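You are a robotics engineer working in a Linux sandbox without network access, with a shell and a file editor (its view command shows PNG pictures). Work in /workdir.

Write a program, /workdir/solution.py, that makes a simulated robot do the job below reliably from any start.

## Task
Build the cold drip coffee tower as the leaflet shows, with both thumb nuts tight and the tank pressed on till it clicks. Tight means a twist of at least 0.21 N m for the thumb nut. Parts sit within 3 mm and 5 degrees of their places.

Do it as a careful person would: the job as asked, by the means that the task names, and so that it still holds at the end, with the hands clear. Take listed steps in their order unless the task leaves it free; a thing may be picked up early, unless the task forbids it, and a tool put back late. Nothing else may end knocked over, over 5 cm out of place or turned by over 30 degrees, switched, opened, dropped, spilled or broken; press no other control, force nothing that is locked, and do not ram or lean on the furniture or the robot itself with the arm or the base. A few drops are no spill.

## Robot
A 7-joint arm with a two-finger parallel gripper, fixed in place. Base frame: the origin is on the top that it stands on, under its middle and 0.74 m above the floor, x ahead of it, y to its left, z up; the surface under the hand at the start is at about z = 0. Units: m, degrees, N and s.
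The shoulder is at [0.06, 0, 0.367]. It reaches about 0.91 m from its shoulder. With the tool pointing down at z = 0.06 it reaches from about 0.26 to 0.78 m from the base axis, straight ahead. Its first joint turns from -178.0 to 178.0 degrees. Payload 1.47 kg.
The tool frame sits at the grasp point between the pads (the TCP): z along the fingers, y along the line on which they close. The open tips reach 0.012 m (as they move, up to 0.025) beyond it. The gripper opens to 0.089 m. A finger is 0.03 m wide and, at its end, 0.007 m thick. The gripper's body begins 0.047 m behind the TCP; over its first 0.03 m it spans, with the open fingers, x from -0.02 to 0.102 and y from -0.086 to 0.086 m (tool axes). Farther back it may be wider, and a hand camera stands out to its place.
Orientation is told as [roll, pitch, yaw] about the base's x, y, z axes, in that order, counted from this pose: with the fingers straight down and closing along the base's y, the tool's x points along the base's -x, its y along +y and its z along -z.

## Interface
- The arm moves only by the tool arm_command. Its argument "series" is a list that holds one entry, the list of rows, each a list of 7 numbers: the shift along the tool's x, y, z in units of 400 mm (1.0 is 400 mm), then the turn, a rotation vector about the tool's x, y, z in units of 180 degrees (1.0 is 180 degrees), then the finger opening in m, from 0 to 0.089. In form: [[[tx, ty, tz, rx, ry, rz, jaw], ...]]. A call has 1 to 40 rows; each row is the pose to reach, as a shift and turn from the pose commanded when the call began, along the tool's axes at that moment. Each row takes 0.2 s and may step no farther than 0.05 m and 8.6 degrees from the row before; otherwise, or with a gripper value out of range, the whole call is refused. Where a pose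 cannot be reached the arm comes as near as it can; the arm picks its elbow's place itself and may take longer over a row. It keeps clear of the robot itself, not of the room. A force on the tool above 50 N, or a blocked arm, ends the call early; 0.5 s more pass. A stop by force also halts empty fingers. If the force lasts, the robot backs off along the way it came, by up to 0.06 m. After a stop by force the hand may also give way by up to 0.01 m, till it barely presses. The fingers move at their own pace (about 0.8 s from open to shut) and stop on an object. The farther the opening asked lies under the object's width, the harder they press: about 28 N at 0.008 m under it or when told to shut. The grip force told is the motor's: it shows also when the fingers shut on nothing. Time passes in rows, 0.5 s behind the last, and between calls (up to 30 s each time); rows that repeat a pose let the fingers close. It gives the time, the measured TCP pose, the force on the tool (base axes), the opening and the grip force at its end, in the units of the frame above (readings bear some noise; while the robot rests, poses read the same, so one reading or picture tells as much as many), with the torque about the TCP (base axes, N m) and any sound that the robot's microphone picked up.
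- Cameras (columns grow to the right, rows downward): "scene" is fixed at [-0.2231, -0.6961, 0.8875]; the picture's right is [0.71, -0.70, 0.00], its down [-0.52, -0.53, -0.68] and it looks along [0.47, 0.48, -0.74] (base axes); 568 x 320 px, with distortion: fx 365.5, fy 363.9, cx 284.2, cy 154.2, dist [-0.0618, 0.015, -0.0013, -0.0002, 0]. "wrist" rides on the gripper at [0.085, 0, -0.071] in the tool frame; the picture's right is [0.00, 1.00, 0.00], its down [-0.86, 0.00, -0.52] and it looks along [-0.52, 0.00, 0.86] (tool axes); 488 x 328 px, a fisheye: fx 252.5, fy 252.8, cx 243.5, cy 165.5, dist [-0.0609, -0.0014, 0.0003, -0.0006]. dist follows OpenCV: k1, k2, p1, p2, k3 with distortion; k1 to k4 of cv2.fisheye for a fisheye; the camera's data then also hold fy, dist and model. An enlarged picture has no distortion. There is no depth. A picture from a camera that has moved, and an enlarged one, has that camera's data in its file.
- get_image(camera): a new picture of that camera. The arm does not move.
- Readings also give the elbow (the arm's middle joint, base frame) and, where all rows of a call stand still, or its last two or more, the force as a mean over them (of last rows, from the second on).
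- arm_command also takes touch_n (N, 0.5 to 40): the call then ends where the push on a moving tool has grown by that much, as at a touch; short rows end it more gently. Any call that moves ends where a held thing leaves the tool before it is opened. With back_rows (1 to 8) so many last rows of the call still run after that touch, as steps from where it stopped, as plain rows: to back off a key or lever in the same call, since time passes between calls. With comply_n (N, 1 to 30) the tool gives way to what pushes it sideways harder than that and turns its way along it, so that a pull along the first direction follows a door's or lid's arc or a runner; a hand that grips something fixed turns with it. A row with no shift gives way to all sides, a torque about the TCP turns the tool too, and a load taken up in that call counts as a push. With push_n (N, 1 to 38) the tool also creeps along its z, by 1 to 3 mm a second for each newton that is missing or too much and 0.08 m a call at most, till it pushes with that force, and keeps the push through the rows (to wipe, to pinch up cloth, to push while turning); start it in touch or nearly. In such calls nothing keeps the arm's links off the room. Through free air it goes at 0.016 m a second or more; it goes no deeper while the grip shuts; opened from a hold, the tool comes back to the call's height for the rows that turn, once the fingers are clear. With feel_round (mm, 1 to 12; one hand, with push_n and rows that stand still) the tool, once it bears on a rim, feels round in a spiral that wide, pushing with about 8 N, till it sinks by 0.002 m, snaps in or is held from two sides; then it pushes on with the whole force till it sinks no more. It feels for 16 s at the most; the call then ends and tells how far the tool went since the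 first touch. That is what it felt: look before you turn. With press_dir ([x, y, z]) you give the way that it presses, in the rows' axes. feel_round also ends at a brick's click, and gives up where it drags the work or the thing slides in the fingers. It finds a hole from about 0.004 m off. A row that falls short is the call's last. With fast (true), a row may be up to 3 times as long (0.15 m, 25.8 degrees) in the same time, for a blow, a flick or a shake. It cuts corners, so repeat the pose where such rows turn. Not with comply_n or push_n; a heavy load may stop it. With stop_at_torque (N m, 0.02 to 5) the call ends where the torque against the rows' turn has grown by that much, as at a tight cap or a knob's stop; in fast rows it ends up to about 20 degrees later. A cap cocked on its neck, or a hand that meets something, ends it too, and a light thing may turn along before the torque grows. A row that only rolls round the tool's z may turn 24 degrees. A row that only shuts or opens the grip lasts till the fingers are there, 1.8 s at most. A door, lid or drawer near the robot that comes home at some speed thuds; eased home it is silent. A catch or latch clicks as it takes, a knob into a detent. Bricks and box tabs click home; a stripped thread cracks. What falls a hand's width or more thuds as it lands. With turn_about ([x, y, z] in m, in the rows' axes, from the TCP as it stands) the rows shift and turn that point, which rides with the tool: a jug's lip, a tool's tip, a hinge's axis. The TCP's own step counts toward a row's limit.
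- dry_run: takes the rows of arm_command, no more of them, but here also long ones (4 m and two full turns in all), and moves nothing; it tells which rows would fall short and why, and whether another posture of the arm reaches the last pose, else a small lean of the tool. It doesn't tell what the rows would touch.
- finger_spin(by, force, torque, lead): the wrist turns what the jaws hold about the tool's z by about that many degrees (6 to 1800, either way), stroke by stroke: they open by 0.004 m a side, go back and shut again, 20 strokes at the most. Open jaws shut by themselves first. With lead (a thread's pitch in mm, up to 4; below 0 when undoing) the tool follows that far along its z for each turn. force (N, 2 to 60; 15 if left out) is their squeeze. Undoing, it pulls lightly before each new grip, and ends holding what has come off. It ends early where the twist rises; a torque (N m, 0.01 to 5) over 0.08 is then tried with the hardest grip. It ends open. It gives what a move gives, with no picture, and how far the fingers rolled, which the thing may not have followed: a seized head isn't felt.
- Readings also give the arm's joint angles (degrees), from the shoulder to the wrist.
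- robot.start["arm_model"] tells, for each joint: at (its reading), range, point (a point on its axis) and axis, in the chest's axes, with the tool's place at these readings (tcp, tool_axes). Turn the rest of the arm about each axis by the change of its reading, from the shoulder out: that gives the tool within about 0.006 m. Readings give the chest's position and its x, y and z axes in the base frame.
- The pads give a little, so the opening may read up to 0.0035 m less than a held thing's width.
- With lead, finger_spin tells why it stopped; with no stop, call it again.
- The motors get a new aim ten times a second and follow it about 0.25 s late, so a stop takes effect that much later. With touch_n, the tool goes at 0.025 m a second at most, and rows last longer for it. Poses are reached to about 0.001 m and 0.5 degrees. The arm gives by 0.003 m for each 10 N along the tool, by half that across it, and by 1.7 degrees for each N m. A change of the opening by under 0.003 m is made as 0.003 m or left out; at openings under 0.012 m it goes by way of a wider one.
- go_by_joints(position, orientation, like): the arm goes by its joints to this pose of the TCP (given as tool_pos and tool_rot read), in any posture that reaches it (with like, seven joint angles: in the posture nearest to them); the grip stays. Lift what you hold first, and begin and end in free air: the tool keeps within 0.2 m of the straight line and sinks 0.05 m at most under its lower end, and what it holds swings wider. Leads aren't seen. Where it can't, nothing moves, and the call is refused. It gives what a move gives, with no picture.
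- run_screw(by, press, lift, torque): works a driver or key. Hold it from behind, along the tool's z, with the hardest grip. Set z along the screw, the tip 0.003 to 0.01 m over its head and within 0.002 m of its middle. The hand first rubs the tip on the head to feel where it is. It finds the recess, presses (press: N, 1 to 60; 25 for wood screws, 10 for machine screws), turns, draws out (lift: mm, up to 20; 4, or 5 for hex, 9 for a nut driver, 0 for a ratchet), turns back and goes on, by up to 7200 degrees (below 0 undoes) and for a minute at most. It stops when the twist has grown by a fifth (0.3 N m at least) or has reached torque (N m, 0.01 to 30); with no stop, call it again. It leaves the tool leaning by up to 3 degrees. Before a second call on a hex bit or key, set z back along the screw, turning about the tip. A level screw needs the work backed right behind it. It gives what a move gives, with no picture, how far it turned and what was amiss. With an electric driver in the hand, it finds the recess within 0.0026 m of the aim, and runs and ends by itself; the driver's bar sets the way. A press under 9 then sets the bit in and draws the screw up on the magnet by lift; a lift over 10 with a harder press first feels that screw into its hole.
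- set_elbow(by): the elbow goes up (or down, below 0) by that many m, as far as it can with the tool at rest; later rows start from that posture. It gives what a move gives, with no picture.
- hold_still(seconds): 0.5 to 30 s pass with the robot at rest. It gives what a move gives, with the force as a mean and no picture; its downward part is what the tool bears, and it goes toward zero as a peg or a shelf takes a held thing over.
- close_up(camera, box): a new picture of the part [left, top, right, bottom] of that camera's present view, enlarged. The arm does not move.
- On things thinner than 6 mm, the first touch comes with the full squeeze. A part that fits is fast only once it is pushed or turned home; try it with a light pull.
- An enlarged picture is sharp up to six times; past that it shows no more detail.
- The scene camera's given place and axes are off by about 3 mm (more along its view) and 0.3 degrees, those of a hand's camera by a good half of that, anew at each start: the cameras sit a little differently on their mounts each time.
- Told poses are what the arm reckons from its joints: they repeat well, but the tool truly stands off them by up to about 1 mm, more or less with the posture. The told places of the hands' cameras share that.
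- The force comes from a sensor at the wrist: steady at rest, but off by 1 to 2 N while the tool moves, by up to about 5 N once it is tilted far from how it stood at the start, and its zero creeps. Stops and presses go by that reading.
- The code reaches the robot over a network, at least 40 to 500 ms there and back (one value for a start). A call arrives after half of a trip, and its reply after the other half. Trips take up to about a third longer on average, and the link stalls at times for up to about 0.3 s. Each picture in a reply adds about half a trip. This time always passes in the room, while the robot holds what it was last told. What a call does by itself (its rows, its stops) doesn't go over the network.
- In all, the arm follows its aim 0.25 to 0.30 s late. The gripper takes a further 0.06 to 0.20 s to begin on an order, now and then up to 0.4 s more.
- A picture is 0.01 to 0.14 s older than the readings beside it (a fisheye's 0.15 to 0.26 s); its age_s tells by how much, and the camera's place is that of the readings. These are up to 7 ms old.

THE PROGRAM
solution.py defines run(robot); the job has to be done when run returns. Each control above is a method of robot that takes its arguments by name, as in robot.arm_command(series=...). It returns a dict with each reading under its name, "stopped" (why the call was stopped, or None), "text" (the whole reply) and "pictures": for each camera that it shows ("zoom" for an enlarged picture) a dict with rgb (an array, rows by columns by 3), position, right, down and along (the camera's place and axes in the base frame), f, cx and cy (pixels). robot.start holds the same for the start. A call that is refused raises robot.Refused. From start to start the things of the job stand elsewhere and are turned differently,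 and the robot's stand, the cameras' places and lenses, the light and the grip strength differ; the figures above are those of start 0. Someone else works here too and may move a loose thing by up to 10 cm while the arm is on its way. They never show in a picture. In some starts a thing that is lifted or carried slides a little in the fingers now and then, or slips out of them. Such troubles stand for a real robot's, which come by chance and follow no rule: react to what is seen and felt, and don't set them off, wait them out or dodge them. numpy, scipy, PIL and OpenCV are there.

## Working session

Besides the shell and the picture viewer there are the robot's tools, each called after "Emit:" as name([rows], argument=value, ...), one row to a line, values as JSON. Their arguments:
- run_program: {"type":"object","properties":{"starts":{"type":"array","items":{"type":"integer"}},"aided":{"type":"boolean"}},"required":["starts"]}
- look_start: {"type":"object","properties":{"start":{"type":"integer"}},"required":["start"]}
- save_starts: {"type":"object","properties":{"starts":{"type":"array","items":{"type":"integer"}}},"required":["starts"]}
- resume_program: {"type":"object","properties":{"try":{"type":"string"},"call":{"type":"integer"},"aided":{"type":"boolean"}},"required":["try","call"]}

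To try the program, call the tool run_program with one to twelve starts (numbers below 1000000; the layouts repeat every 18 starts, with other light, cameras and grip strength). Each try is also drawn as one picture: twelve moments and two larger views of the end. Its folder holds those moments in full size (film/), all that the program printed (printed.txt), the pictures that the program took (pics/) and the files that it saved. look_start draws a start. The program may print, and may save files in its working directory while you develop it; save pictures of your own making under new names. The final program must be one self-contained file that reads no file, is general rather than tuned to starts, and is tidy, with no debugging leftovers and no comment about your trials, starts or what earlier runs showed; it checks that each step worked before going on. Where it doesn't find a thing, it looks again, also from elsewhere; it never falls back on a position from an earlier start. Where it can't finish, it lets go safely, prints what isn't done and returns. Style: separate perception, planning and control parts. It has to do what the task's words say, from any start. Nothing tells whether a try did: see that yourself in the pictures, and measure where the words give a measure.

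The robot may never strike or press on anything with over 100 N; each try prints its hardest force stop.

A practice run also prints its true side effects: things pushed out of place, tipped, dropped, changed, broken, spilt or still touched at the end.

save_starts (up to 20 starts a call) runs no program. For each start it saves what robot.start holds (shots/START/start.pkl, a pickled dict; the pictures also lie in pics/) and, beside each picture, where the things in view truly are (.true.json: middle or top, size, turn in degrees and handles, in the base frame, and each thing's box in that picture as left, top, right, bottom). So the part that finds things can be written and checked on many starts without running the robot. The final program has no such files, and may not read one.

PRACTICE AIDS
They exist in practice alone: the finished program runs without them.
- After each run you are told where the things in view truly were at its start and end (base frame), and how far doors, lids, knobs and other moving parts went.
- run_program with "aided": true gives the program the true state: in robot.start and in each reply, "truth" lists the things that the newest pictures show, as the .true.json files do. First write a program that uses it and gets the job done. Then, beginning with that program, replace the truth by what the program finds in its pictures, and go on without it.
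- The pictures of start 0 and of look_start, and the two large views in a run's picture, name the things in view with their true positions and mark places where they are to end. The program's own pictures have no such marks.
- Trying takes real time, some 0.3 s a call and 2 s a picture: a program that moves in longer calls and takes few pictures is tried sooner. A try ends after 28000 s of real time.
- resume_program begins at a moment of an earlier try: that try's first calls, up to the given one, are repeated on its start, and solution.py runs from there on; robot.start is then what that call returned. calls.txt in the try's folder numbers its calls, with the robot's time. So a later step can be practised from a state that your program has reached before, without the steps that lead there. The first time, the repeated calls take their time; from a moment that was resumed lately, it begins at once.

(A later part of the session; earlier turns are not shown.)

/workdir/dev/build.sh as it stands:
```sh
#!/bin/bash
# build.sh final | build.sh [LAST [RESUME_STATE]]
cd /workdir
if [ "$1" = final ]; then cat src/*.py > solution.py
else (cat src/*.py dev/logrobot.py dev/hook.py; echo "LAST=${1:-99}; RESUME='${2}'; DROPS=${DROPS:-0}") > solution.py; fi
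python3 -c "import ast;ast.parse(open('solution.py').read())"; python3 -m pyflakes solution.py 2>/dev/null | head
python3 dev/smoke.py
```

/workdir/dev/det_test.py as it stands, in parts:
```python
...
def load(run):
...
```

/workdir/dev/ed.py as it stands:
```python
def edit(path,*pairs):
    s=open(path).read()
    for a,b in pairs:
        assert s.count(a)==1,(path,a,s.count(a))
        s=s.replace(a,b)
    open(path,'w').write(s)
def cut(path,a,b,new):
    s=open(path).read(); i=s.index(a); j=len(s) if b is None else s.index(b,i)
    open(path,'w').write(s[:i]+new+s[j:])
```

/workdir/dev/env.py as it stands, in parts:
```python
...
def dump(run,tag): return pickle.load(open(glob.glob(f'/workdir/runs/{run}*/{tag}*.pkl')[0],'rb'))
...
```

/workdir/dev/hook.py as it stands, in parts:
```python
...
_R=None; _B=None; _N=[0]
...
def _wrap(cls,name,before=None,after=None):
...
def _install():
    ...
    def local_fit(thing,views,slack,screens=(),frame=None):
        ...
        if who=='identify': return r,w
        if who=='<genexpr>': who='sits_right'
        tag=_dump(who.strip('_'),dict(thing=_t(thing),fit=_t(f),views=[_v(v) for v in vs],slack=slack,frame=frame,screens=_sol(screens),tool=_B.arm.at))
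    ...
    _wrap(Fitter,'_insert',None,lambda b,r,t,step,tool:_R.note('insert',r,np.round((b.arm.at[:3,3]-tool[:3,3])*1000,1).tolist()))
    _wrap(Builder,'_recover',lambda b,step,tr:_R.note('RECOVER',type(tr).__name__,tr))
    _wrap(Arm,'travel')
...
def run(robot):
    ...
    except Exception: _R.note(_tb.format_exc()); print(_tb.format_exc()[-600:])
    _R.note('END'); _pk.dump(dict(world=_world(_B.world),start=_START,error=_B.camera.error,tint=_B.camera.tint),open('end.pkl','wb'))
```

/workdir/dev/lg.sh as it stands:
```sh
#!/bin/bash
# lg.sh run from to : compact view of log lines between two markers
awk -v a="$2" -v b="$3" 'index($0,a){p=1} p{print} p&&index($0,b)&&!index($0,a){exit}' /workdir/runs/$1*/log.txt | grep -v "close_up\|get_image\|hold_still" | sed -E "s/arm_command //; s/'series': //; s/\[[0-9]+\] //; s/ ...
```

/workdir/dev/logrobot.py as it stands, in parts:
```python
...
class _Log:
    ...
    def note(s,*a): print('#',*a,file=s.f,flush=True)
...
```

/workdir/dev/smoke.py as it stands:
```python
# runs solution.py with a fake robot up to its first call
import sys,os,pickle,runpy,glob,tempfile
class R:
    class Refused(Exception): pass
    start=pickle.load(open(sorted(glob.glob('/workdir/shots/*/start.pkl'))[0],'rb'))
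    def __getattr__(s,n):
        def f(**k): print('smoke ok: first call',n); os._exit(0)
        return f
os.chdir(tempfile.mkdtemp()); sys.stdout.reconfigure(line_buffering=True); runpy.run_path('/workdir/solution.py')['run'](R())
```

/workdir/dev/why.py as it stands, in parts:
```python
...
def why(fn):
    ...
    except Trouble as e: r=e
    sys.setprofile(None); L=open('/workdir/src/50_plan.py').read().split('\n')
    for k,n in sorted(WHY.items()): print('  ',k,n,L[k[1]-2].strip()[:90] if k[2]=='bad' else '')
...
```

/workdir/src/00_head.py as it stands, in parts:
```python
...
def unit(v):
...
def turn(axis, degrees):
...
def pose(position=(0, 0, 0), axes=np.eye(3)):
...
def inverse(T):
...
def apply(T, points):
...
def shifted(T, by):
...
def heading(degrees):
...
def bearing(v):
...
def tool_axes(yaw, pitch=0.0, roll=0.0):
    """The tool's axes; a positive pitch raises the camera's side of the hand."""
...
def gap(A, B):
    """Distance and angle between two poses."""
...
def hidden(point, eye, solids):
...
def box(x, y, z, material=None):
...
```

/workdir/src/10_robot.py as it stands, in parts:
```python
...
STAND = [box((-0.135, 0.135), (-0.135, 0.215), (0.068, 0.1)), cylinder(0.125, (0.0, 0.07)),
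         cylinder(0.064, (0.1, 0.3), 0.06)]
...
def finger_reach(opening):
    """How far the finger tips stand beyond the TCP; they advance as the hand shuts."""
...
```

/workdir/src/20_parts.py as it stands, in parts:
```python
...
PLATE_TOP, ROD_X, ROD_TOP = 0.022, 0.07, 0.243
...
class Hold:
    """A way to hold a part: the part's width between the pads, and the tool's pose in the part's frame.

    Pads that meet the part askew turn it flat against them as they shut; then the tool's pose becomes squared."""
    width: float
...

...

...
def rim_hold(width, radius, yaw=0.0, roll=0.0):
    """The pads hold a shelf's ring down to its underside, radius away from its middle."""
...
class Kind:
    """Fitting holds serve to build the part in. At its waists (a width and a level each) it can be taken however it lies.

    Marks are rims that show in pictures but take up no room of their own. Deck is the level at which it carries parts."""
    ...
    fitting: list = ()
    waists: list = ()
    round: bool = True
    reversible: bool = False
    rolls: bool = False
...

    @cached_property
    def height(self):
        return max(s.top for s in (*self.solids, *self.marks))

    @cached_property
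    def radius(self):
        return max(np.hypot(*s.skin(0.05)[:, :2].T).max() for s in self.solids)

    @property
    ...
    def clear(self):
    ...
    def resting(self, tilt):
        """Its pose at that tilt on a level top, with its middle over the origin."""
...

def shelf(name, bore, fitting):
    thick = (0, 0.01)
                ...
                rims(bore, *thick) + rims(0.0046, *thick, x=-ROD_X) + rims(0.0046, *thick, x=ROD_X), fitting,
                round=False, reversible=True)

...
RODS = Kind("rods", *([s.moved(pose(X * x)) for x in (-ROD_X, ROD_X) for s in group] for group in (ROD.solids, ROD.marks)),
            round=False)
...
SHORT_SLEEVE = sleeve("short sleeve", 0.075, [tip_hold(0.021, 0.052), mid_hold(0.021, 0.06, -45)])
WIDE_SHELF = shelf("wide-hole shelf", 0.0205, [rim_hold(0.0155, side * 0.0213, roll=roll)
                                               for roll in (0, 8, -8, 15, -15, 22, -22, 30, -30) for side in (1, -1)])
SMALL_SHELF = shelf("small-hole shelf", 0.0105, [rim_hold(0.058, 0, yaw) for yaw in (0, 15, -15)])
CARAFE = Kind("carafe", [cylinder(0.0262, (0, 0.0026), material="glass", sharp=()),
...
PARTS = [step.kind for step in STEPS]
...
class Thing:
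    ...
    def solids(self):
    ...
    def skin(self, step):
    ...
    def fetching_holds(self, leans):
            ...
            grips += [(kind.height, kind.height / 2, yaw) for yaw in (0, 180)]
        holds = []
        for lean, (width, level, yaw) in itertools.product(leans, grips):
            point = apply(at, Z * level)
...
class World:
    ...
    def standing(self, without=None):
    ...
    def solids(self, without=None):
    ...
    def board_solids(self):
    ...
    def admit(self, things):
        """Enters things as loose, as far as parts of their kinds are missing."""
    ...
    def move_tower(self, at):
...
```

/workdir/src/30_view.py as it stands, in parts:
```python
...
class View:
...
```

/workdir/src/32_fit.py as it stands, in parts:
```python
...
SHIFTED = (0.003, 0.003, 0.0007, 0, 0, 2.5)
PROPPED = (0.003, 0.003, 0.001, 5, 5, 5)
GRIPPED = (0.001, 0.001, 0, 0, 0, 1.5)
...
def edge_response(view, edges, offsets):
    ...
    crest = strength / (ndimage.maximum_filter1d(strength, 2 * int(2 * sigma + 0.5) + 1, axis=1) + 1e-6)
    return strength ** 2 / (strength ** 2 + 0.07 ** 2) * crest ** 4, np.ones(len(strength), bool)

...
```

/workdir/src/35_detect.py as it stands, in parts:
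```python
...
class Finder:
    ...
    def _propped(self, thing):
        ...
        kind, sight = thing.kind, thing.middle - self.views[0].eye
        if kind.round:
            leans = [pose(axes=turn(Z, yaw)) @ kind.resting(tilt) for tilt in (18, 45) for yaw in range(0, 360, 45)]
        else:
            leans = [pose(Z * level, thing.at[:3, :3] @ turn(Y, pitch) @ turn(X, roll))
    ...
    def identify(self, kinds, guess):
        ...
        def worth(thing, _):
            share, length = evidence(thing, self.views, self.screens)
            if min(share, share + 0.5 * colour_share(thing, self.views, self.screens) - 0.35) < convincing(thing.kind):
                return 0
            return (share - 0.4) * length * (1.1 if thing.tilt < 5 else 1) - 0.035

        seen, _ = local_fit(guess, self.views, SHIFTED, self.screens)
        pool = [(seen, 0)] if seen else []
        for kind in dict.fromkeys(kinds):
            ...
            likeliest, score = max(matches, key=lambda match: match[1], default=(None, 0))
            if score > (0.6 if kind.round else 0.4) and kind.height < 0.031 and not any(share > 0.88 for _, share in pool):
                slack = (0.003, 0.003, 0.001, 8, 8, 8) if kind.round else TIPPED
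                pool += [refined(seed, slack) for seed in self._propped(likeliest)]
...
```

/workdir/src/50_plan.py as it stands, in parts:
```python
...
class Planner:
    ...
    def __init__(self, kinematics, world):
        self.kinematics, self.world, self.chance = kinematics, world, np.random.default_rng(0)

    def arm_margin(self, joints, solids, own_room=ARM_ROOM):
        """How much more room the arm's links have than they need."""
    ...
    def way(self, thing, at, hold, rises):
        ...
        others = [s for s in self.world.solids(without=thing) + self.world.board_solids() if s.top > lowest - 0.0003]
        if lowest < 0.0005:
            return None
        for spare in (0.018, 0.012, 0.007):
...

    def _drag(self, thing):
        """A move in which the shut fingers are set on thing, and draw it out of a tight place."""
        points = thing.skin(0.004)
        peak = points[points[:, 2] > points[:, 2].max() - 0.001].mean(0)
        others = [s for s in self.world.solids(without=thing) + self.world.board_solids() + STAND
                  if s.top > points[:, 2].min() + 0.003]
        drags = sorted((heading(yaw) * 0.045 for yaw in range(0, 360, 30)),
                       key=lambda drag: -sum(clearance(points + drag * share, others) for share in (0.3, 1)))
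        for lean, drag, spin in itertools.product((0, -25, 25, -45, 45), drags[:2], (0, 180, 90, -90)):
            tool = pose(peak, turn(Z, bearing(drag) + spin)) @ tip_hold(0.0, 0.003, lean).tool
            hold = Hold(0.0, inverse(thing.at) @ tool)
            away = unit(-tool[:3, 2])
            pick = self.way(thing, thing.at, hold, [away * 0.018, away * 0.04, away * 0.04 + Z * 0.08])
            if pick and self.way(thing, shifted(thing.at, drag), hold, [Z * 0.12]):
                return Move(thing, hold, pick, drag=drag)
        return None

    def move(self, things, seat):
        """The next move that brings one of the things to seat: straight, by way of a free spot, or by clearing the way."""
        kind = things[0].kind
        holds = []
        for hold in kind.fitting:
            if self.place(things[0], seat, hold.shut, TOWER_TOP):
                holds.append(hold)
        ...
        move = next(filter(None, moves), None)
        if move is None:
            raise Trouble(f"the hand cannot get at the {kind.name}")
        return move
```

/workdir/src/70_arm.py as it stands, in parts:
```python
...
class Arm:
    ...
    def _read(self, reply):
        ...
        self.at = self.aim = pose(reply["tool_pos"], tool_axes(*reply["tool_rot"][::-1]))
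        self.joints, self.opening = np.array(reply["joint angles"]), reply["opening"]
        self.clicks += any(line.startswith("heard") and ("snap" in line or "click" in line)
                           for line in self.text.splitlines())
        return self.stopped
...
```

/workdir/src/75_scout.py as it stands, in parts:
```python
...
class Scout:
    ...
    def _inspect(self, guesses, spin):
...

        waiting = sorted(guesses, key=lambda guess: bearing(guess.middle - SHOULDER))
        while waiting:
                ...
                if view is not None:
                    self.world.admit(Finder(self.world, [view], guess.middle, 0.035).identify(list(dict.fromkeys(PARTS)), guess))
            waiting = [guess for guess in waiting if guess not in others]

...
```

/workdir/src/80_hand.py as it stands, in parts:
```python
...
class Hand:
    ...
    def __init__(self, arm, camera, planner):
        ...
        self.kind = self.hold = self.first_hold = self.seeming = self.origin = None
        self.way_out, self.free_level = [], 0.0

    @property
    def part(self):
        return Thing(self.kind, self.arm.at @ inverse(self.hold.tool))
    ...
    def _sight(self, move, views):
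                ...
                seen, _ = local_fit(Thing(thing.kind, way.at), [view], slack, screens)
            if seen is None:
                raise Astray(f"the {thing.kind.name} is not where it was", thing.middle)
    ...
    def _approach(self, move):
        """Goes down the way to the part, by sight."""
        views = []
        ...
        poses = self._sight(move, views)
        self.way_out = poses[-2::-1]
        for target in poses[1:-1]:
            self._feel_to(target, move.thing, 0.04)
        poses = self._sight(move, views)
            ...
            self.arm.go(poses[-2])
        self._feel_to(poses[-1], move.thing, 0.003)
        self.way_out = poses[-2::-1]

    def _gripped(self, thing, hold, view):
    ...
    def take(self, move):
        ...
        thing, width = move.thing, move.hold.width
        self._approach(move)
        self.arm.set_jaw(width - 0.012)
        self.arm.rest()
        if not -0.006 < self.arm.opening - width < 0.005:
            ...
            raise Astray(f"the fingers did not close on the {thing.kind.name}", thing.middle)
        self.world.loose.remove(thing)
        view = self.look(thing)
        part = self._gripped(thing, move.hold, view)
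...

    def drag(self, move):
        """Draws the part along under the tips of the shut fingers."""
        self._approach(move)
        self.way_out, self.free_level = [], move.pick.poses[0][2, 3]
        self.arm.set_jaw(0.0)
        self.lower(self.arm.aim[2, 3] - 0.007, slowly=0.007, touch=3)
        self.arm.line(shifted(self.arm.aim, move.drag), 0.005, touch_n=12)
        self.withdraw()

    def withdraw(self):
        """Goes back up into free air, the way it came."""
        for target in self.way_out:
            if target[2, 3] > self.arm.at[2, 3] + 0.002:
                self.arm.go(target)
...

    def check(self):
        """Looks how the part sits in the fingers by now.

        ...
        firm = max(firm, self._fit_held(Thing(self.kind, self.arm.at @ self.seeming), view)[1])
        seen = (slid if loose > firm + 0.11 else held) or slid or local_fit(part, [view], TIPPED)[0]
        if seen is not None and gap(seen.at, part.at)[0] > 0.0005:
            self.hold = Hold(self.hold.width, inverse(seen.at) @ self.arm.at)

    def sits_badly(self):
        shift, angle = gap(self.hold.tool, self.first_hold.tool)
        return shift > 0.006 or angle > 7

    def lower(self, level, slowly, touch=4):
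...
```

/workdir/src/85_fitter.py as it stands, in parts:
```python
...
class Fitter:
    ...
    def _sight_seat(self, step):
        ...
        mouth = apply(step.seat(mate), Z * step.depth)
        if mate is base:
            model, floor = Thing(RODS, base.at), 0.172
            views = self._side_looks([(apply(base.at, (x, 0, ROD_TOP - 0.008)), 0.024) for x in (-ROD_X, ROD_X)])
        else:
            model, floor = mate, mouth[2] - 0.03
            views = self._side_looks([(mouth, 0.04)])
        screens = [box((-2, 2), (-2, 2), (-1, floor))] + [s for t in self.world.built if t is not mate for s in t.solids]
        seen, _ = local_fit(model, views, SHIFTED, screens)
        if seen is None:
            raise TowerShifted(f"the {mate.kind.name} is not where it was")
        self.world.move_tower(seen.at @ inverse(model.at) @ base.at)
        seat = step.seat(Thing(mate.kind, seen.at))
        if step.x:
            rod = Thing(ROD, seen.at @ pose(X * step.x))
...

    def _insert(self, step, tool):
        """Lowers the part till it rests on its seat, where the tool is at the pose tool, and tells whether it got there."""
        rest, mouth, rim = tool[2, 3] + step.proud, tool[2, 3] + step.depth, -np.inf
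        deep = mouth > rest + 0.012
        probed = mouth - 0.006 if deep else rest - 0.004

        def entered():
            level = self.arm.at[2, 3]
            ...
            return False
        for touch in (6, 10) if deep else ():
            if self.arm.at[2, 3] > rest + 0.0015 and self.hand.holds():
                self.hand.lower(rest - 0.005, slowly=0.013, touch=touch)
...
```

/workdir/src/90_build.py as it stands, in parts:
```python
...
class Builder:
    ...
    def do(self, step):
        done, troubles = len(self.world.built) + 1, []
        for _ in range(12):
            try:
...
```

```bash
cd /workdir && cat > /tmp/e1.py <<'EOF'
exec(open('/workdir/dev/ed.py').read())
edit('src/30_view.py',('''    @cached_property
    def materials(self):''','''    @cached_property
    def grain(self):
        """How much the pixels scatter, in steps of brightness."""
        rgb = self.rgb.astype(np.float32)
        return 1.48 * np.median(np.abs(cv2.GaussianBlur(rgb, (0, 0), 1) - cv2.GaussianBlur(rgb, (0, 0), 2)))

    @cached_property
    def materials(self):'''))
edit('src/32_fit.py',('''    return strength ** 2 / (strength ** 2 + 0.07 ** 2) * crest ** 4,''',
'''    noise = 3.5 * view.grain * np.linalg.norm(np.exp(-np.maximum(levels, 1.8)), axis=2)
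    return strength ** 2 / (strength ** 2 + noise ** 2 + 0.07 ** 2) * crest ** 4,'''),
('''PROPPED = (''','''OFFSET = (0.002, 0.002, 0.0007, 0, 0, 0)
PROPPED = ('''))
edit('src/35_detect.py',('''        if kind.round:
            leans = [pose(axes=turn(Z, yaw)) @ kind.resting(tilt) for tilt in (18, 45) for yaw in range(0, 360, 45)]
''','''        if kind.rolls:
            leans = [pose(axes=turn(Z, bearing(thing.at[:3, 2]))) @ kind.resting(tilt) for tilt in (62, 73, 82, 98, 107, 118)]
        elif kind.round:
            leans = [pose(axes=turn(Z, yaw)) @ kind.resting(tilt) for tilt in (18, 45) for yaw in range(0, 360, 45)]
'''),
('''            if score > (0.6 if kind.round else 0.4) and kind.height < 0.031 and not any(share > 0.88 for _, share in pool):
''','''            may_lean = score > (0.6 if kind.round else 0.4) and (likeliest.tilt > 45 if kind.rolls else kind.height < 0.031)
            if may_lean and not any(share > convincing(kind) + 0.17 for _, share in pool):
'''))
edit('src/75_scout.py',('''                    self.world.admit(Finder(self.world, [view], guess.middle, 0.035).identify(list(dict.fromkeys(PARTS)), guess))
''','''                    self.world.admit(Finder(self.world, [view], guess.middle, 0.035).identify(unbuilt, guess))
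'''),('''        waiting = sorted(guesses,''','''        unbuilt = list(dict.fromkeys(PARTS[len(self.world.built):]))
        waiting = sorted(guesses,'''))
edit('src/70_arm.py',('''        self.joints, self.opening = np.array(reply["joint angles"]), reply["opening"]
''','''        self.joints, self.opening = np.array(reply["joint angles"]), reply["opening"]
        self.force, self.moment = np.array(reply["contact_force"]), np.array(reply["moment"])
'''))
edit('src/20_parts.py',('''    """Fitting holds serve to build the part in. At its waists (a width and a level each) it can be taken however it lies.
''','''    """Fitting holds serve to build the part in, fetching holds only to bring it out of a tight place.
    At its waists (a width and a level each) it can be taken however it lies.
'''),('''    waists: list = ()
''','''    waists: list = ()
    fetching: list = ()
'''),('''def shelf(name, bore, fitting):''','''def shelf(name, bore, fitting, fetching=()):'''),
('''                round=False, reversible=True)''','''                fetching=fetching, round=False, reversible=True)'''),
('''WIDE_SHELF = shelf("wide-hole shelf", 0.0205, [rim_hold(0.0155, side * 0.0213, roll=roll)
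                                               for roll in (0, 8, -8, 15, -15, 22, -22, 30, -30) for side in (1, -1)])
''','''WIDE_SHELF = shelf("wide-hole shelf", 0.0205, [rim_hold(0.0155, radius) for radius in (0.0213, -0.0213)],
                   [rim_hold(0.0155, radius, roll=roll)
                    for roll in (8, -8, 15, -15, 22, -22, 30, -30) for radius in (0.0213, -0.0213)])
'''),('''        holds = []
        for lean, (width''','''        holds = list(kind.fetching)
        for lean, (width'''),
('''    Pads that meet the part askew turn it flat against them as they shut; then the tool's pose becomes squared."""''',
'''    Pads that meet the part askew mostly turn it flat against them as they shut; then the tool's pose becomes squared."""'''))
edit('src/50_plan.py',('''        self.kinematics, self.world, self.chance = kinematics, world, np.random.default_rng(0)
''','''        self.kinematics, self.world, self.chance = kinematics, world, np.random.default_rng(0)
        self.failed_grasps = []
'''),('''        if lowest < 0.0005:
''','''        if lowest < 0.0005 or any(np.all(np.less(gap(tool, failed), (0.008, 35))) for failed in self.failed_grasps):
'''),('''        if move is None:
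            raise''','''        if move is None:
            self.failed_grasps.clear()
            raise'''))
cut('src/50_plan.py','    def _drag(self, thing):','    def move(self','''    def _drag(self, thing):
        """A move in which the shut fingers are set on thing, and draw it out of a tight place."""
        points = thing.skin(0.004)
        ridge = points[points[:, 2] > points[:, 2].max() - 0.0005]
        lengthwise = (ridge - ridge.mean(0)) @ thing.at[:3, 2 if thing.kind.round else 0]
        peaks = [ridge.mean(0)] + [0.15 * ridge.mean(0) + 0.85 * ridge[end] for end in (lengthwise.argmin(), lengthwise.argmax())]
        others = [s for s in self.world.solids(without=thing) + self.world.board_solids() + STAND
                  if s.top > points[:, 2].min() + 0.003]
        drags = sorted((heading(yaw) * 0.04 for yaw in range(0, 360, 30)),
                       key=lambda drag: -sum(clearance(points + drag * share, others) for share in (0.3, 1)))
        drags = [drag for drag in drags[:4] if clearance(points + 0.3 * drag, others) > clearance(points, others) - 0.002]
        for lean, drag, peak, spin in itertools.product((0, -20, 20, -40, 40), drags, peaks, (0, 180, 90, -90)):
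            axes = tool_axes(bearing(drag) + spin, lean)
            ahead = axes.T @ unit(drag)
            tip = (-0.0155 * np.sign(lean) if lean else 0.01 * ahead[0], 0.004 * ahead[1], finger_reach(0.0))
            hold = Hold(0.0, inverse(thing.at) @ pose(peak + Z * 0.001 - axes @ tip, axes))
            away = -axes[:, 2]
            pick = self.way(thing, thing.at, hold, [away * 0.018, away * 0.04, away * 0.04 + Z * 0.08])
            if pick and self.way(thing, shifted(thing.at, drag), hold, [Z * 0.12]):
                return Move(thing, hold, pick, drag=drag)
        return None

''')
edit('src/80_hand.py',('''        self.way_out, self.free_level = [], 0.0

    @property
    def part''','''        self.way_out, self.free_level, self.in_sight = [], 0.0, True

    @property
    def part'''),
('''        """Goes down the way to the part, by sight."""''','''        """Goes by sight down the way to the part, all but its last leg, and gives the pose where that ends."""'''),
('''        self._feel_to(poses[-1], move.thing, 0.003)
        self.way_out = poses[-2::-1]
''','''        self.way_out = poses[-2::-1]
        return poses[-1]
'''),
('''        self._approach(move)
        self.arm.set_jaw(width - 0.012)
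''','''        grasp = self._approach(move)
        self.planner.failed_grasps.append(grasp)
        self._feel_to(grasp, thing, 0.003)
        self.arm.set_jaw(width - 0.012)
'''),
('''        self.world.loose.remove(thing)
''','''        self.planner.failed_grasps.clear()
        self.world.loose.remove(thing)
'''))
cut('src/80_hand.py','    def drag(self, move):','    def withdraw(self)','''    def drag(self, move):
        """Draws the part along under the tips of the shut fingers."""
        touching = self._approach(move)
        self.arm.set_jaw(0.0)
        if not self.arm.line(touching, 0.0015, touch_n=3):
            self.lower(touching[2, 3] - 0.007, slowly=0.007, touch=3)
        self.way_out, self.free_level = [], move.pick.poses[0][2, 3]
        self.arm.line(shifted(self.arm.aim, -Z * 0.002))
        self.arm.line(shifted(self.arm.aim, move.drag), 0.004, touch_n=15)
        self.planner.failed_grasps.clear()
        self.withdraw()

''')
edit('src/80_hand.py',('''    def check(self):
''','''    def _fit_tipped(self, part, view):
        """The part fitted with all freedoms. A shelf is also tried tipped far about the place where it is pinched."""
        pinch = self.arm.at @ pose(Z * apply(inverse(self.arm.at), part.middle)[2])
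        tips = [] if part.kind.round else [turn(axis, angle) for axis in (X, Y, Z) for angle in (-22, -11, 11, 22)]
        seeds = [part] + [Thing(part.kind, pinch @ pose(axes=tip) @ inverse(pinch) @ part.at) for tip in tips]
        return max((local_fit(seed, [view], TIPPED) for seed in seeds), key=lambda found: found[1])

    def check(self):
'''),('''or slid or local_fit(part, [view], TIPPED)[0]
        if seen is not None and gap(seen.at, part.at)[0] > 0.0005:
''','''or slid or self._fit_tipped(part, view)[0]
        self.in_sight = seen is not None
        if self.in_sight and np.any(np.greater(gap(seen.at, part.at), (0.0005, 0.3))):
'''),('''        return shift > 0.006 or angle > 7
''','''        return shift > 0.006 or angle > 7 or not (self.in_sight or self.kind.round)
'''))
cut('src/85_fitter.py','        if mate is base:','        if seen is None:','''        if mate is base:
            tips = [(apply(base.at, (x, 0, ROD_TOP - 0.008)), 0.024) for x in (-ROD_X, ROD_X)]
            views = self._side_looks([(base.solids[0].skin(0.05), 0.015)] + tips)
            plate, _ = local_fit(base, views[::3], SHIFTED, self.world.standing(base))
            self.world.move_tower((plate or base).at)
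            del views[::3]
            model, floor, slack = Thing(RODS, base.at), 0.172, OFFSET if plate else SHIFTED
        else:
            views = self._side_looks([(mouth, 0.04)])
            model, floor, slack = mate, mouth[2] - 0.03, SHIFTED
        screens = [box((-2, 2), (-2, 2), (-1, floor))] + [s for t in self.world.built if t is not mate for s in t.solids]
        seen, _ = local_fit(model, views, slack, screens)
''')
edit('src/85_fitter.py',('''    def _insert(self, step, tool):
''','''    def _thread(self, mouth, force, moment):
        """Lowers a shelf bit by bit over the rods' tips, and tells whether both went through its holes.

        Force and moment are those of the free hand. An end that bears on a tip would tip the shelf till it is wedged."""
        for level in mouth - np.array([0.006, 0.009, 0.012, 0.015]):
            self.hand.lower(level, slowly=0.005, touch=6)
            if (self.arm.force - force)[2] > 1.4 and abs((self.arm.moment - moment) @ self.hand.part.at[:3, 1]) > 0.09:
                return False
        return True

    def _insert(self, step, tool):
'''),('''        probed = mouth - 0.006 if deep else rest - 0.004
''','''        probed = mouth - 0.006 if deep else rest - 0.004
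        free = self.arm.force, self.arm.moment
'''),('''        for touch in (6, 10) if deep else ():
''','''        if not step.kind.round and not self._thread(mouth, *free):
            return False
        for touch in (6, 10) if deep else ():
'''))
edit('src/90_build.py',('for _ in range(12):','for _ in range(24):'))
edit('dev/hook.py',("    _wrap(Builder,'_recover'","    _wrap(Fitter,'_thread',None,lambda b,r,t,mouth,f,m:_R.note('thread',r,'%.1f'%((b.arm.at[2,3]-mouth)*1000),b.arm.force-f,b.arm.moment-m))\n    _wrap(Builder,'_recover'"),
("if who=='<genexpr>': who='sits_right'","if who=='<genexpr>': who='tipped'"),
("error=_B.camera.error,tint=_B.camera.tint),open('end.pkl'","error=_B.camera.error,tint=_B.camera.tint,jaw=_B.arm.jaw),open('end.pkl'"))
EOF
python3 /tmp/e1.py && dev/build.sh && export OMP_NUM_THREADS=1 OPENBLAS_NUM_THREADS=1 && python3 dev/replan.py 023_start115 023_start111 023_start110 2>&1 | cut -c1-170; grep -n "def tool_axes" -A8 src/00_head.py
```

```text
smoke ok: first call arm_command
023_start115 ['long sleeve [554.4, -112.6, 10.4] t90.0 y49.2']
   ('follow', 109, 'ok') 13 
   ('follow', 110, 'bad') 17 return start
   ('way', 182, 'bad') 540 if lowest < 0.0005 or any(np.all(np.less(gap(tool, failed), (0.008, 35))) for failed in se
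   ('way', 192, 'bad') 140 else:
   ('way', 202, 'bad') 17 joints = self.follow(poses, others)
   ('way', 202, 'ok') 13 
('long sleeve [554.4, -112.6, 10.4] t90.0 y49.2', 'F0/20', np.float64(0.005545776852335092), None)
023_start111 ['long sleeve [466.1, 16.3, 10.4] t90.0 y87.9']
   ('follow', 109, 'ok') 10 
   ('way', 182, 'bad') 540 if lowest < 0.0005 or any(np.all(np.less(gap(tool, failed), (0.008, 35))) for failed in se
   ('way', 192, 'bad') 101 else:
   ('way', 202, 'ok') 10 
('long sleeve [466.1, 16.3, 10.4] t90.0 y87.9', 'F0/0', np.float64(0.004068159952617623), None)
023_start110 ['short sleeve [548.7, -121.1, 10.4] t90.0 y57.1', 'short sleeve [160.0, -500.0, 37.5] t0.0 y-3.7']
   ('follow', 109, 'ok') 5 
   ('way', 202, 'ok') 5 
('short sleeve [160.0, -500.0, 37.5] t0.0 y-3.7', '0', 0.06, None)
81:def tool_axes(yaw, pitch=0.0, roll=0.0):
82-    """The tool's axes; a positive pitch raises the camera's side of the hand."""
83-    return turn(Z, yaw) @ turn(Y, pitch) @ turn(X, roll) @ TOOL_DOWN
84-
85-
86-def between(A, B, share):
87-    spin = Rotation.from_matrix(A[:3, :3].T @ B[:3, :3]).as_rotvec()
88-    return pose(A[:3, 3] + share * (B[:3, 3] - A[:3, 3]),
89-                A[:3, :3] @ Rotation.from_rotvec(share * spin).as_matrix())
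```

```bash
cd /workdir && python3 - <<'EOF'
import pickle
for r in ('111','115','110'):
    f=f'runs/023_start{r}/end.pkl'; d=pickle.load(open(f,'rb')); d['jaw']=0.089; pickle.dump(d,open(f,'wb'))
EOF
dev/st.sh 023_start115 "STEP 0" "END" 130 | grep "move\|RECOVER\|DRAG\|FORCED\|STEP" | head; grep -n -B3 -m1 "!! move" runs/023_start115/log.txt | cut -c1-120; grep -B40 -m1 "!! move" runs/023_start115/log.txt | grep -v "^#" | tail -2 | cut -c1-100; dev/build.sh 1 /workdir/runs/023_start111/end.pkl
```

```text
=== STEP 0 long sleeve call 95
move 0.6s long sleeve [692.3,79.2,62.5] t0.0 y0.0 hold 0 room 20.7 spot None
=== STEP 1 long sleeve call 133
move 0.9s long sleeve [741.9,128.7,62.5] t0.0 y0.0 hold 0 room 60.0 spot None
FORCED DROP long sleeve [477.7,-90.1,387.5] t0.1 y-141.2
RECOVER Trouble forced drop
!! move Trouble the hand cannot get at the long sleeve
RECOVER Astray the hand cannot get at the long sleeve
!! move Trouble the hand cannot get at the long sleeve
RECOVER Astray the hand cannot get at the long sleeve
241-186 [701] hold_still {'seconds': 0.5} 362.9 [0.5896, -0.1194, 0.2697] [0.0, 14.8, 167.5] [-0.2, -0.2, -0.3] [0.03, -
242-187 [702] close_up {'camera': 'wrist', 'box': [185.378, 118.859, 298.493, 208.37]} 
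243-# d039 identify 2.4s [554.0, -112.0, 10.0] long sleeve [554.3, -112.4, 9.5] t90.0 y49.2 ev0.00
244:# !! move Trouble the hand cannot get at the long sleeve
186 [701] hold_still {'seconds': 0.5} 362.9 [0.5896, -0.1194, 0.2697] [0.0, 14.8, 167.5] [-0.2, -0.2
187 [702] close_up {'camera': 'wrist', 'box': [185.378, 118.859, 298.493, 208.37]} 
smoke ok: first call arm_command
```

Emit:
resume_program(try="023_start111", call=300, aided=true)

```text
start 111: the program ran to its end; ended at 725 s after 95 calls; force stops 0; side effects: none; picture: runs/024_start111/film.png
truly, at the start (base frame, m): drip tower base middle [0.298, -0.111, 0.122], turned -84.0 degrees; long sleeve middle [0.433, 0.317, 0.063], turned -90.0 degrees; short sleeve middle [0.455, 0.062, 0.038], turned -85.0 degrees; rod collar middle [0.514, 0.179, 0.004], turned 65.0 degrees; long sleeve middle [0.433, 0.247, 0.063], turned -90.0 degrees; short sleeve middle [0.266, 0.344, 0.038], turned 34.0 degrees; rod collar middle [0.31, 0.211, 0.004], turned 65.0 degrees; wide hole shelf middle [0.158, 0.182, 0.025], turned -92.0 degrees; small hole shelf middle [0.246, 0.178, 0.025], turned -92.0 degrees; small carafe middle [0.176, -0.195, 0.037], turned 19.0 degrees; grounds cup middle [0.007, -0.384, 0.033], turned -12.0 degrees; stem filter middle [0.082, -0.297, 0.038], turned -139.0 degrees; drip valve middle [0.42, -0.108, 0.02], turned -25.0 degrees; tank lid middle [0.381, -0.375, 0.015], turned 138.0 degrees; thumb nut middle [0.404, 0.023, 0.008], turned -85.0 degrees; water tank middle [0.288, -0.321, 0.028], turned 83.0 degrees
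truly, at the end (base frame, m): drip tower base middle [0.297, -0.111, 0.122], turned -85.0 degrees; long sleeve middle [0.304, -0.181, 0.075], turned -174.0 degrees; short sleeve middle [0.28, -0.5, 0.01], turned 24.0 degrees; rod collar middle [0.514, 0.179, 0.004], turned 65.0 degrees; long sleeve middle [0.291, -0.041, 0.075], turned -155.0 degrees; short sleeve middle [0.266, 0.344, 0.038], turned 34.0 degrees; rod collar middle [0.31, 0.211, 0.004], turned 65.0 degrees; wide hole shelf middle [0.158, 0.182, 0.025], turned -92.0 degrees; small hole shelf middle [0.246, 0.178, 0.025], turned -92.0 degrees; small carafe middle [0.176, -0.195, 0.037], turned 19.0 degrees; grounds cup middle [0.007, -0.384, 0.033], turned -12.0 degrees; stem filter middle [0.082, -0.297, 0.038], turned -139.0 degrees; drip valve middle [0.42, -0.108, 0.02], turned -25.0 degrees; tank lid middle [0.381, -0.375, 0.015], turned 138.0 degrees; thumb nut middle [0.56, 0.3, 0.008], turned -45.0 degrees; thumb nut middle [0.131, 0.309, 0.008], turned -8.0 degrees
The tower is built.
```

```bash
cd /workdir && ls runs | tail -2 && dev/lg.sh 024_start111 "STEP" "END" 190 | grep -v "go_by_joints" | head -34
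```

```text
023_start124
024_start111
# === STEP 1 long sleeve call 0
# move 6.2s long sleeve [466.1,16.3,10.4] t90.0 y87.9 hold F0/0 room 4.1 spot None
# DRAG [-0.0346 -0.02    0.    ]
1 {'1 rows->[0,0,0,0,0,0,7]'} 562.5 [0.5604,0.2998,0.1481] [0.1,0.2,-149.1] [0.1,0.6,0.2] [-0.08,0.01,0] 0.0069 0.0 mean force: [0.22,0.62,0.15]
# d001 _sight w1.32 ev0.84 len0.27 d [1.3,2.2,-1.2] 0.0deg long sleeve [467.4,18.6,9.2] t90.0 y87.9  T[0.467,0.019,0.01],90)]
6 {'3 rows->[-2.3,1.3,80,-0,0,0,7]','touch_n': 5} 574.8 [0.4758,0.0229,0.0857] [-0.1,-0.1,29.8] [0,0.6,0.7] [-0.08,0,0] 0.0069 0.0 
7 {'1 rows->[0,0,22,0,0,0,7]','touch_n': 5} 576.4 [0.4766,0.0232,0.0634] [-0.1,-0.2,29.8] [0,0.1,0.4] [-0.01,0,0] 0.0069 0.1 
# d002 _sight w1.35 ev0.87 len0.26 d [1.3,2.1,-1] 0.0deg long sleeve [467.4,18.5,9.4] t90.0 y87.9  T[0.467,0.019,0.01],90)]
10 {'1 rows->[0,0,0,0,0,0,0]'} 579.5 [0.4763,0.0232,0.0634] [-0.1,-0.2,29.8] [-0.2,0.2,0.6] [-0.02,-0.04,0] 0.0 22.8 mean force: [-0.12,0.27,0.49]
11 {'13 rows->[0.1,-0.1,18,0,0,-0,0]','touch_n': 3} 582.8 [0.4766,0.0234,0.0459] [-0.1,-0.2,29.8] [0.4,0.3,0.3] [-0.02,0.05,0] 0.0 23.1 
12 {'5 rows->[-0,0,7,0,0,0,0]','touch_n': 3} 584.3 [0.4763,0.0233,0.0438] [-0.1,-0.2,29.8] [0.2,0.1,0.5] [0,0.02,0] 0.0 22.4 stopped in row 4: TOUCH
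13 {'1 rows->[-0,0,2,0,0,0,0]'} 585.2 [0.4763,0.0234,0.0437] [-0.1,-0.1,29.8] [-1.1,0.1,5.7] [-0.03,0.12,0] 0.0 21.9 
14 {'10 rows->[40,-0,0,0,0,0,0]','touch_n': 15} 588.0 [0.4429,0.0042,0.0441] [-0.1,-0.3,30] [1.9,2,5.6] [0.04,-0.09,0] 0.0 22.9 
15 {'4 rows->[-0.6,-0.2,-121.6,0,0,0,0]'} 589.5 [0.4414,0.0036,0.1637] [-0.1,0.1,30] [-0.1,0.3,0.7] [-0.04,-0.02,0] 0.0 22.4 
16 {'1 rows->[-1.6,-0.2,-2,0,-0.4,0,0]'} 590.5 [0.4439,0.0044,0.1655] [0.2,-0.3,29.9] [0.1,0.7,0.4] [-0.09,0.01,0] 0.0 22.8 
17 {'1 rows->[0,0,0,0,0,0,89]'} 592.2 [0.4438,0.0044,0.1653] [0.2,-0.3,30] [-0.2,0.5,0.3] [-0.06,-0.04,-0.01] 0.0888 0.1 mean force: [-0.08,0.6,0.38]
# guess 0.9s 2 False long sleeve [452.2,3.5,10.1] t90.0 y88.0; drip valve [421.2,-108.6,19.9] t0.0 y0.0 d003
# d004 identify 2.8s [421,-109,20] drip valve [419.8,-108.9,18.9] t0.0 y-0.0 ev0.00
# d005 identify 3.2s [452,4,10] long sleeve [451.9,3.2,9.8] t90.0 y87.9 ev0.00; short sleeve [456.3,-15.9,26.8] t55.9 y81.9 ev0.00
# move 2.7s long sleeve [451.9,3.2,10.4] t90.0 y87.9 hold F21/30 room 7.7 spot long sleeve [160,-420,52.5] t0.0 y13.4
31 {'1 rows->[0,0,0,-0,0,0,28]'} 620.9 [0.4531,-0.1183,0.2694] [-0.2,15,163.3] [0.1,0.3,0.3] [-0.04,0.01,-0.02] 0.0276 0.0 mean force: [-0.04,0.24,0.3]
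# d006 _sight w1.47 ev0.98 len0.27 d [0.1,0.5,-2.2] 0.1deg long sleeve [452,3.6,8.2] t90.0 y-92.1  T[0.452,0.004,0.01],90)]
35 {'3 rows->[-39.6,0.1,69.5,0,0,-0,28]','touch_n': 5} 630.6 [0.4506,-0.0312,0.0705] [-0.1,30,-92] [-0.1,-0.2,-0.1] [0.04,-0.01,0] 0.0276 0.0 
36 {'1 rows->[-11,0,19.1,0,0,0,28]','touch_n': 5} 632.2 [0.4507,-0.0314,0.0484] [-0.1,30,-92] [0.4,0.5,0.6] [-0.08,0.05,0.03] 0.0276 0.1 
# d007 _sight w1.45 ev0.96 len0.27 d [-0.3,0.6,-2.3] 0.1deg long sleeve [451.6,3.8,8.1] t90.0 y-92.0  T[0.452,0.004,0.01],90)]
39 {'7 rows->[-8.9,-0.3,15.7,0,0,-0,28]','touch_n': 5} 636.3 [0.4509,-0.031,0.0304] [-0.1,30,-92] [0.1,0.5,0.8] [-0.1,0.02,0] 0.0276 0.0 
40 {'1 rows->[0,0,0,0,0,0,9]'} 637.7 [0.4507,-0.0311,0.0306] [-0.1,30,-92] [0,0.4,1.2] [-0.1,0.03,0] 0.0191 26.2 mean force: [0.07,0.43,0.95]
# d008 _gripped w1.15 ev0.70 len0.17 d [0.1,-0.4,0] 0.4deg long sleeve [452,3.4,10.4] t90.0 y-91.6  T[0.452,0.004,0.01],90)]
# d009 _fit_slid w1.47 ev0.99 len0.18 d [-0.3,1.3,-1.9] 2.0deg long sleeve [451.8,4.7,8.5] t88.0 y-91.6  T[0.452,0.004,0.01],90)]
43 {'1 rows->[9,0,-15.6,0,0,0,9]'} 640.4 [0.4497,-0.0308,0.0483] [-0.1,29.9,-92] [0.4,0,-0.1] [0.01,0.05,0.03] 0.0191 26.6 
44 {'1 rows->[11,-0,-19.1,0,0,0,9]'} 641.4 [0.45,-0.0306,0.0711] [-0.1,30,-92] [0.1,0.7,-0.1] [-0.07,0.02,-0.01] 0.0191 26.5 
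45 {'2 rows->[40,0,-69.3,0,0,0,9]'} 642.5 [0.4505,-0.0312,0.1503] [-0.1,30,-92] [-0.2,0.1,0.3] [-0.04,-0.03,-0.03] 0.0191 26.5 
# d010 _fit_held w1.20 ev0.73 len0.17 d [-0,0,-0] 0.0deg long sleeve [452.1,3.3,130.1] t90.0 y-91.5  T[0.452,0.004,0.13],90)]
# d011 _fit_slid w1.48 ev1.00 len0.18 d [-0.3,1.3,-1.9] 2.1deg long sleeve [451.9,4.6,128.2] t87.9 y-91.5  T[0.452,0.004,0.13],90)]
```

```bash
cd /workdir && cat > /tmp/e2.py <<'EOF'
exec(open('/workdir/dev/ed.py').read())
edit('src/35_detect.py',('''            share, length = evidence(thing, self.views, self.screens)
            if min(''','''            share, length = evidence(thing, self.views, self.screens)
            if hidden(thing.middle + unit(thing.middle - eye) * 0.05, eye, self.screens[known:]):
                return 0
            if min('''),('''        seen, _ = local_fit(guess, self.views, SHIFTED, self.screens)
''','''        eye, known = self.views[0].eye, len(self.screens)
        seen, _ = local_fit(guess, self.views, SHIFTED, self.screens)
'''))
EOF
python3 /tmp/e2.py; grep -n "def hidden" -A4 src/00_head.py; export OMP_NUM_THREADS=1 OPENBLAS_NUM_THREADS=1; timeout 570 python3 dev/plan_test.py $(seq 0 17) 2>&1 | cut -c1-230; dev/build.sh 1 /workdir/runs/023_start115/end.pkl
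```

```text
185:def hidden(point, eye, solids):
186-    return any(s.entry(eye, point[None])[0] < 1 for s in solids if s.material != "glass")
187-
188-
189-def box(x, y, z, material=None):
0 36s wide-ho* hF16/15 10/60 | thumb n* hF30/15 7/47 | tank* hF56/30 35/60
1 58s wide-ho* hF16/8 9/60 | grounds h1 16/16 | thumb n* hF30/58 12/60 | tank* hF56/47 60/60 | lid h1 60/60
3 40s wide-ho* hF16/30 6/60 | tank* hF56/0 37/60 | tank* hF56/47 58/60
2 68s carafe* h3 7/26 | grounds h1 11/13 | short s* hF21/45 44/60 | tank* hF56/21 30/25
5 29s wide-ho* hF16/15 11/60 | tank* hF56/47 43/60
4 38s long sl h0 5/7 | wide-ho* hF16/15 10/60 | collar h1 13/8 | drip va h1 60/27 | lid h3 3/60
6 54s wide-ho* hF16/8 10/60 | stem fi h1 35/23 | collar h1 28/8
7 78s carafe h5 22/9 | grounds h1 60/8 | stem fi h1 60/7 | short s h1 60/7 | collar h3 45/7 | tank* hF56/47 11/58
8 55s wide-ho* hF16/8 36/60 | thumb n* hF30/15 31/56 | tank* hF56/47 32/60
10 36s thumb n* hF30/30 60/60 | lid h1 60/60
9 65s short s h1 35/7 | collar h1 27/8 | thumb n* hF30/30 3/60 | tank* hF56/47 60/28
12 31s wide-ho* hF16/15 11/60 | collar h1 3/8 | tank* hF56/47 60/60 | lid h1 60/60
11 58s !!! carafe: the hand cannot get at the carafe | grounds h1 25/16
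13 59s wide-ho* hF16/22 9/60 | thumb n* hF30/15 18/60 | tank* hF56/30 60/60
14 60s collar h3 15/8 | thumb n* hF30/15 26/60 | tank* hF56/47 60/60
15 90s carafe* h1 9/60 | wide-ho* hF16/8 10/60 | short s h1 7/7 | collar* hF24/58 7/22
16 75s carafe* h1 21/60 | short s* hF21/45 40/54 | collar h3 46/7 | thumb n* hF30/30 60/60 | thumb n* hF30/15 60/58 | drip va h1 15/27
Still running in the background as job /tmp/bash_jobs.1000/651a7ea6a7d5 (pid 11013).
```

Emit:
resume_program(try="023_start115", call=187, aided=true)

```text
start 115: the program ran to its end; ended at 1837 s after 671 calls; force stops 0; side effects: none; picture: runs/025_start115/film.png
truly, at the start (base frame, m): drip tower base middle [0.413, -0.117, 0.122], turned 24.0 degrees; long sleeve middle [0.742, 0.13, 0.063], turned -135.0 degrees; short sleeve middle [0.684, -0.056, 0.038], turned 151.0 degrees; rod collar middle [0.55, 0.181, 0.004], turned -121.0 degrees; long sleeve middle [0.693, 0.08, 0.063], turned -135.0 degrees; short sleeve middle [0.542, 0.045, 0.048], turned 65.0 degrees; rod collar middle [0.844, 0.072, 0.004], turned 172.0 degrees; wide hole shelf middle [0.325, 0.184, 0.025], turned -119.0 degrees; small hole shelf middle [0.402, 0.142, 0.025], turned -119.0 degrees; small carafe middle [0.067, -0.192, 0.037], turned 155.0 degrees; grounds cup middle [0.224, 0.003, 0.033], turned 143.0 degrees; stem filter middle [0.169, 0.107, 0.038], turned -57.0 degrees; drip valve middle [0.001, -0.281, 0.02], turned -179.0 degrees; tank lid middle [0.187, -0.263, 0.015], turned -165.0 degrees; thumb nut middle [0.721, -0.016, 0.008], turned 154.0 degrees; thumb nut middle [0.672, 0.138, 0.018], turned -14.0 degrees
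truly, at the end (base frame, m): drip tower base middle [0.413, -0.117, 0.122], turned 24.0 degrees; long sleeve middle [0.617, -0.054, 0.01], turned -49.0 degrees; short sleeve middle [0.56, 0.3, 0.038], turned 145.0 degrees; rod collar middle [0.55, 0.181, 0.004], turned -121.0 degrees; long sleeve middle [0.349, -0.146, 0.075], turned -102.0 degrees; short sleeve middle [0.04, -0.421, 0.038], turned -25.0 degrees; rod collar middle [0.844, 0.072, 0.004], turned 172.0 degrees; wide hole shelf middle [0.325, 0.184, 0.025], turned -119.0 degrees; small hole shelf middle [0.402, 0.142, 0.025], turned -119.0 degrees; small carafe middle [0.067, -0.192, 0.037], turned 155.0 degrees; grounds cup middle [0.224, 0.003, 0.033], turned 143.0 degrees; stem filter middle [0.169, 0.107, 0.038], turned -57.0 degrees; drip valve middle [0.001, -0.281, 0.02], turned -179.0 degrees; tank lid middle [0.187, -0.263, 0.015], turned -165.0 degrees; thumb nut middle [0.44, 0.379, 0.008], turned -158.0 degrees; thumb nut middle [0.672, 0.139, 0.018], turned -14.0 degrees
Trying again: the arm was stopped: stopped in row 1: the held thing left the tool; the commanded pose is now the measured one.
Stopped: the long sleeve could not be built in. Not built in: long sleeve, carafe, wide-hole shelf, grounds cup, stem filter, short sleeve, short sleeve, small-hole shelf, collar, collar, thumb nut, thumb nut, drip valve, tank, lid.
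```

```bash
cd /workdir; tail -3 /tmp/bash_jobs.1000/651a7ea6a7d5/stdout | cut -c1-200; tail -1 solution.py; ls -l --time-style=full-iso solution.py runs/025_start115/log.txt | cut -c25-; ls runs/025_start115 | grep -v "^d[0-9]" | head -20; tail -1 runs/025_start115/solution.py 2>/dev/null; dev/st.sh 025_start115 "STEP" "END" 130 | grep "move\|RECOVER\|DRAG\|STEP" | head -12
```

```text
15 90s carafe* h1 9/60 | wide-ho* hF16/8 10/60 | short s h1 7/7 | collar* hF24/58 7/22
16 75s carafe* h1 21/60 | short s* hF21/45 40/54 | collar h3 46/7 | thumb n* hF30/30 60/60 | thumb n* hF30/15 60/58 | drip va h1 15/27
smoke ok: first call arm_command
LAST=1; RESUME='/workdir/runs/023_start115/end.pkl'; DROPS=0
 162957 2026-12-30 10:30:12.549478019 +0000 runs/025_start115/log.txt
 126862 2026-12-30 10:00:42.977413342 +0000 solution.py
calls.txt
end.pkl
film
film.png
log.txt
pics
printed.txt
solution.py
state01.pkl
LAST=1; RESUME='/workdir/runs/023_start115/end.pkl'; DROPS=0
=== STEP 1 long sleeve call 0
move 11.1s long sleeve [554.4,-112.6,10.4] t90.0 y49.2 hold F0/20 room 5.5 spot None
DRAG [0.02   0.0346 0.    ]
move 7.0s short sleeve [683.4,-57.6,37.5] t0.0 y0.0 hold 0 room 19.7 spot short sleeve [560.0,300.0,37.5] t0.0 y121.0
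move 15.0s long sleeve [566.6,-97.7,10.4] t90.0 y50.2 hold F0/20 room 5.5 spot None
DRAG [0.0346 0.02   0.    ]
move 7.6s long sleeve [573.6,-93.4,10.4] t90.0 y48.6 hold F0/0 room 5.6 spot None
DRAG [0.02   0.0346 0.    ]
move 10.1s long sleeve [582.5,-81.2,10.4] t90.0 y48.6 hold F0/0 room 8.4 spot None
DRAG [0.0346 0.02   0.    ]
move 7.7s thumb nut [719.9,-17.9,7.5] t0.0 y0.0 hold 0 room 32.6 spot thumb nut [440.0,380.0,7.5] t0.0 y135.0
RECOVER Trouble the arm was stopped: stopped in row 1: the held thing left the tool; the commanded pose is now the measured one
```

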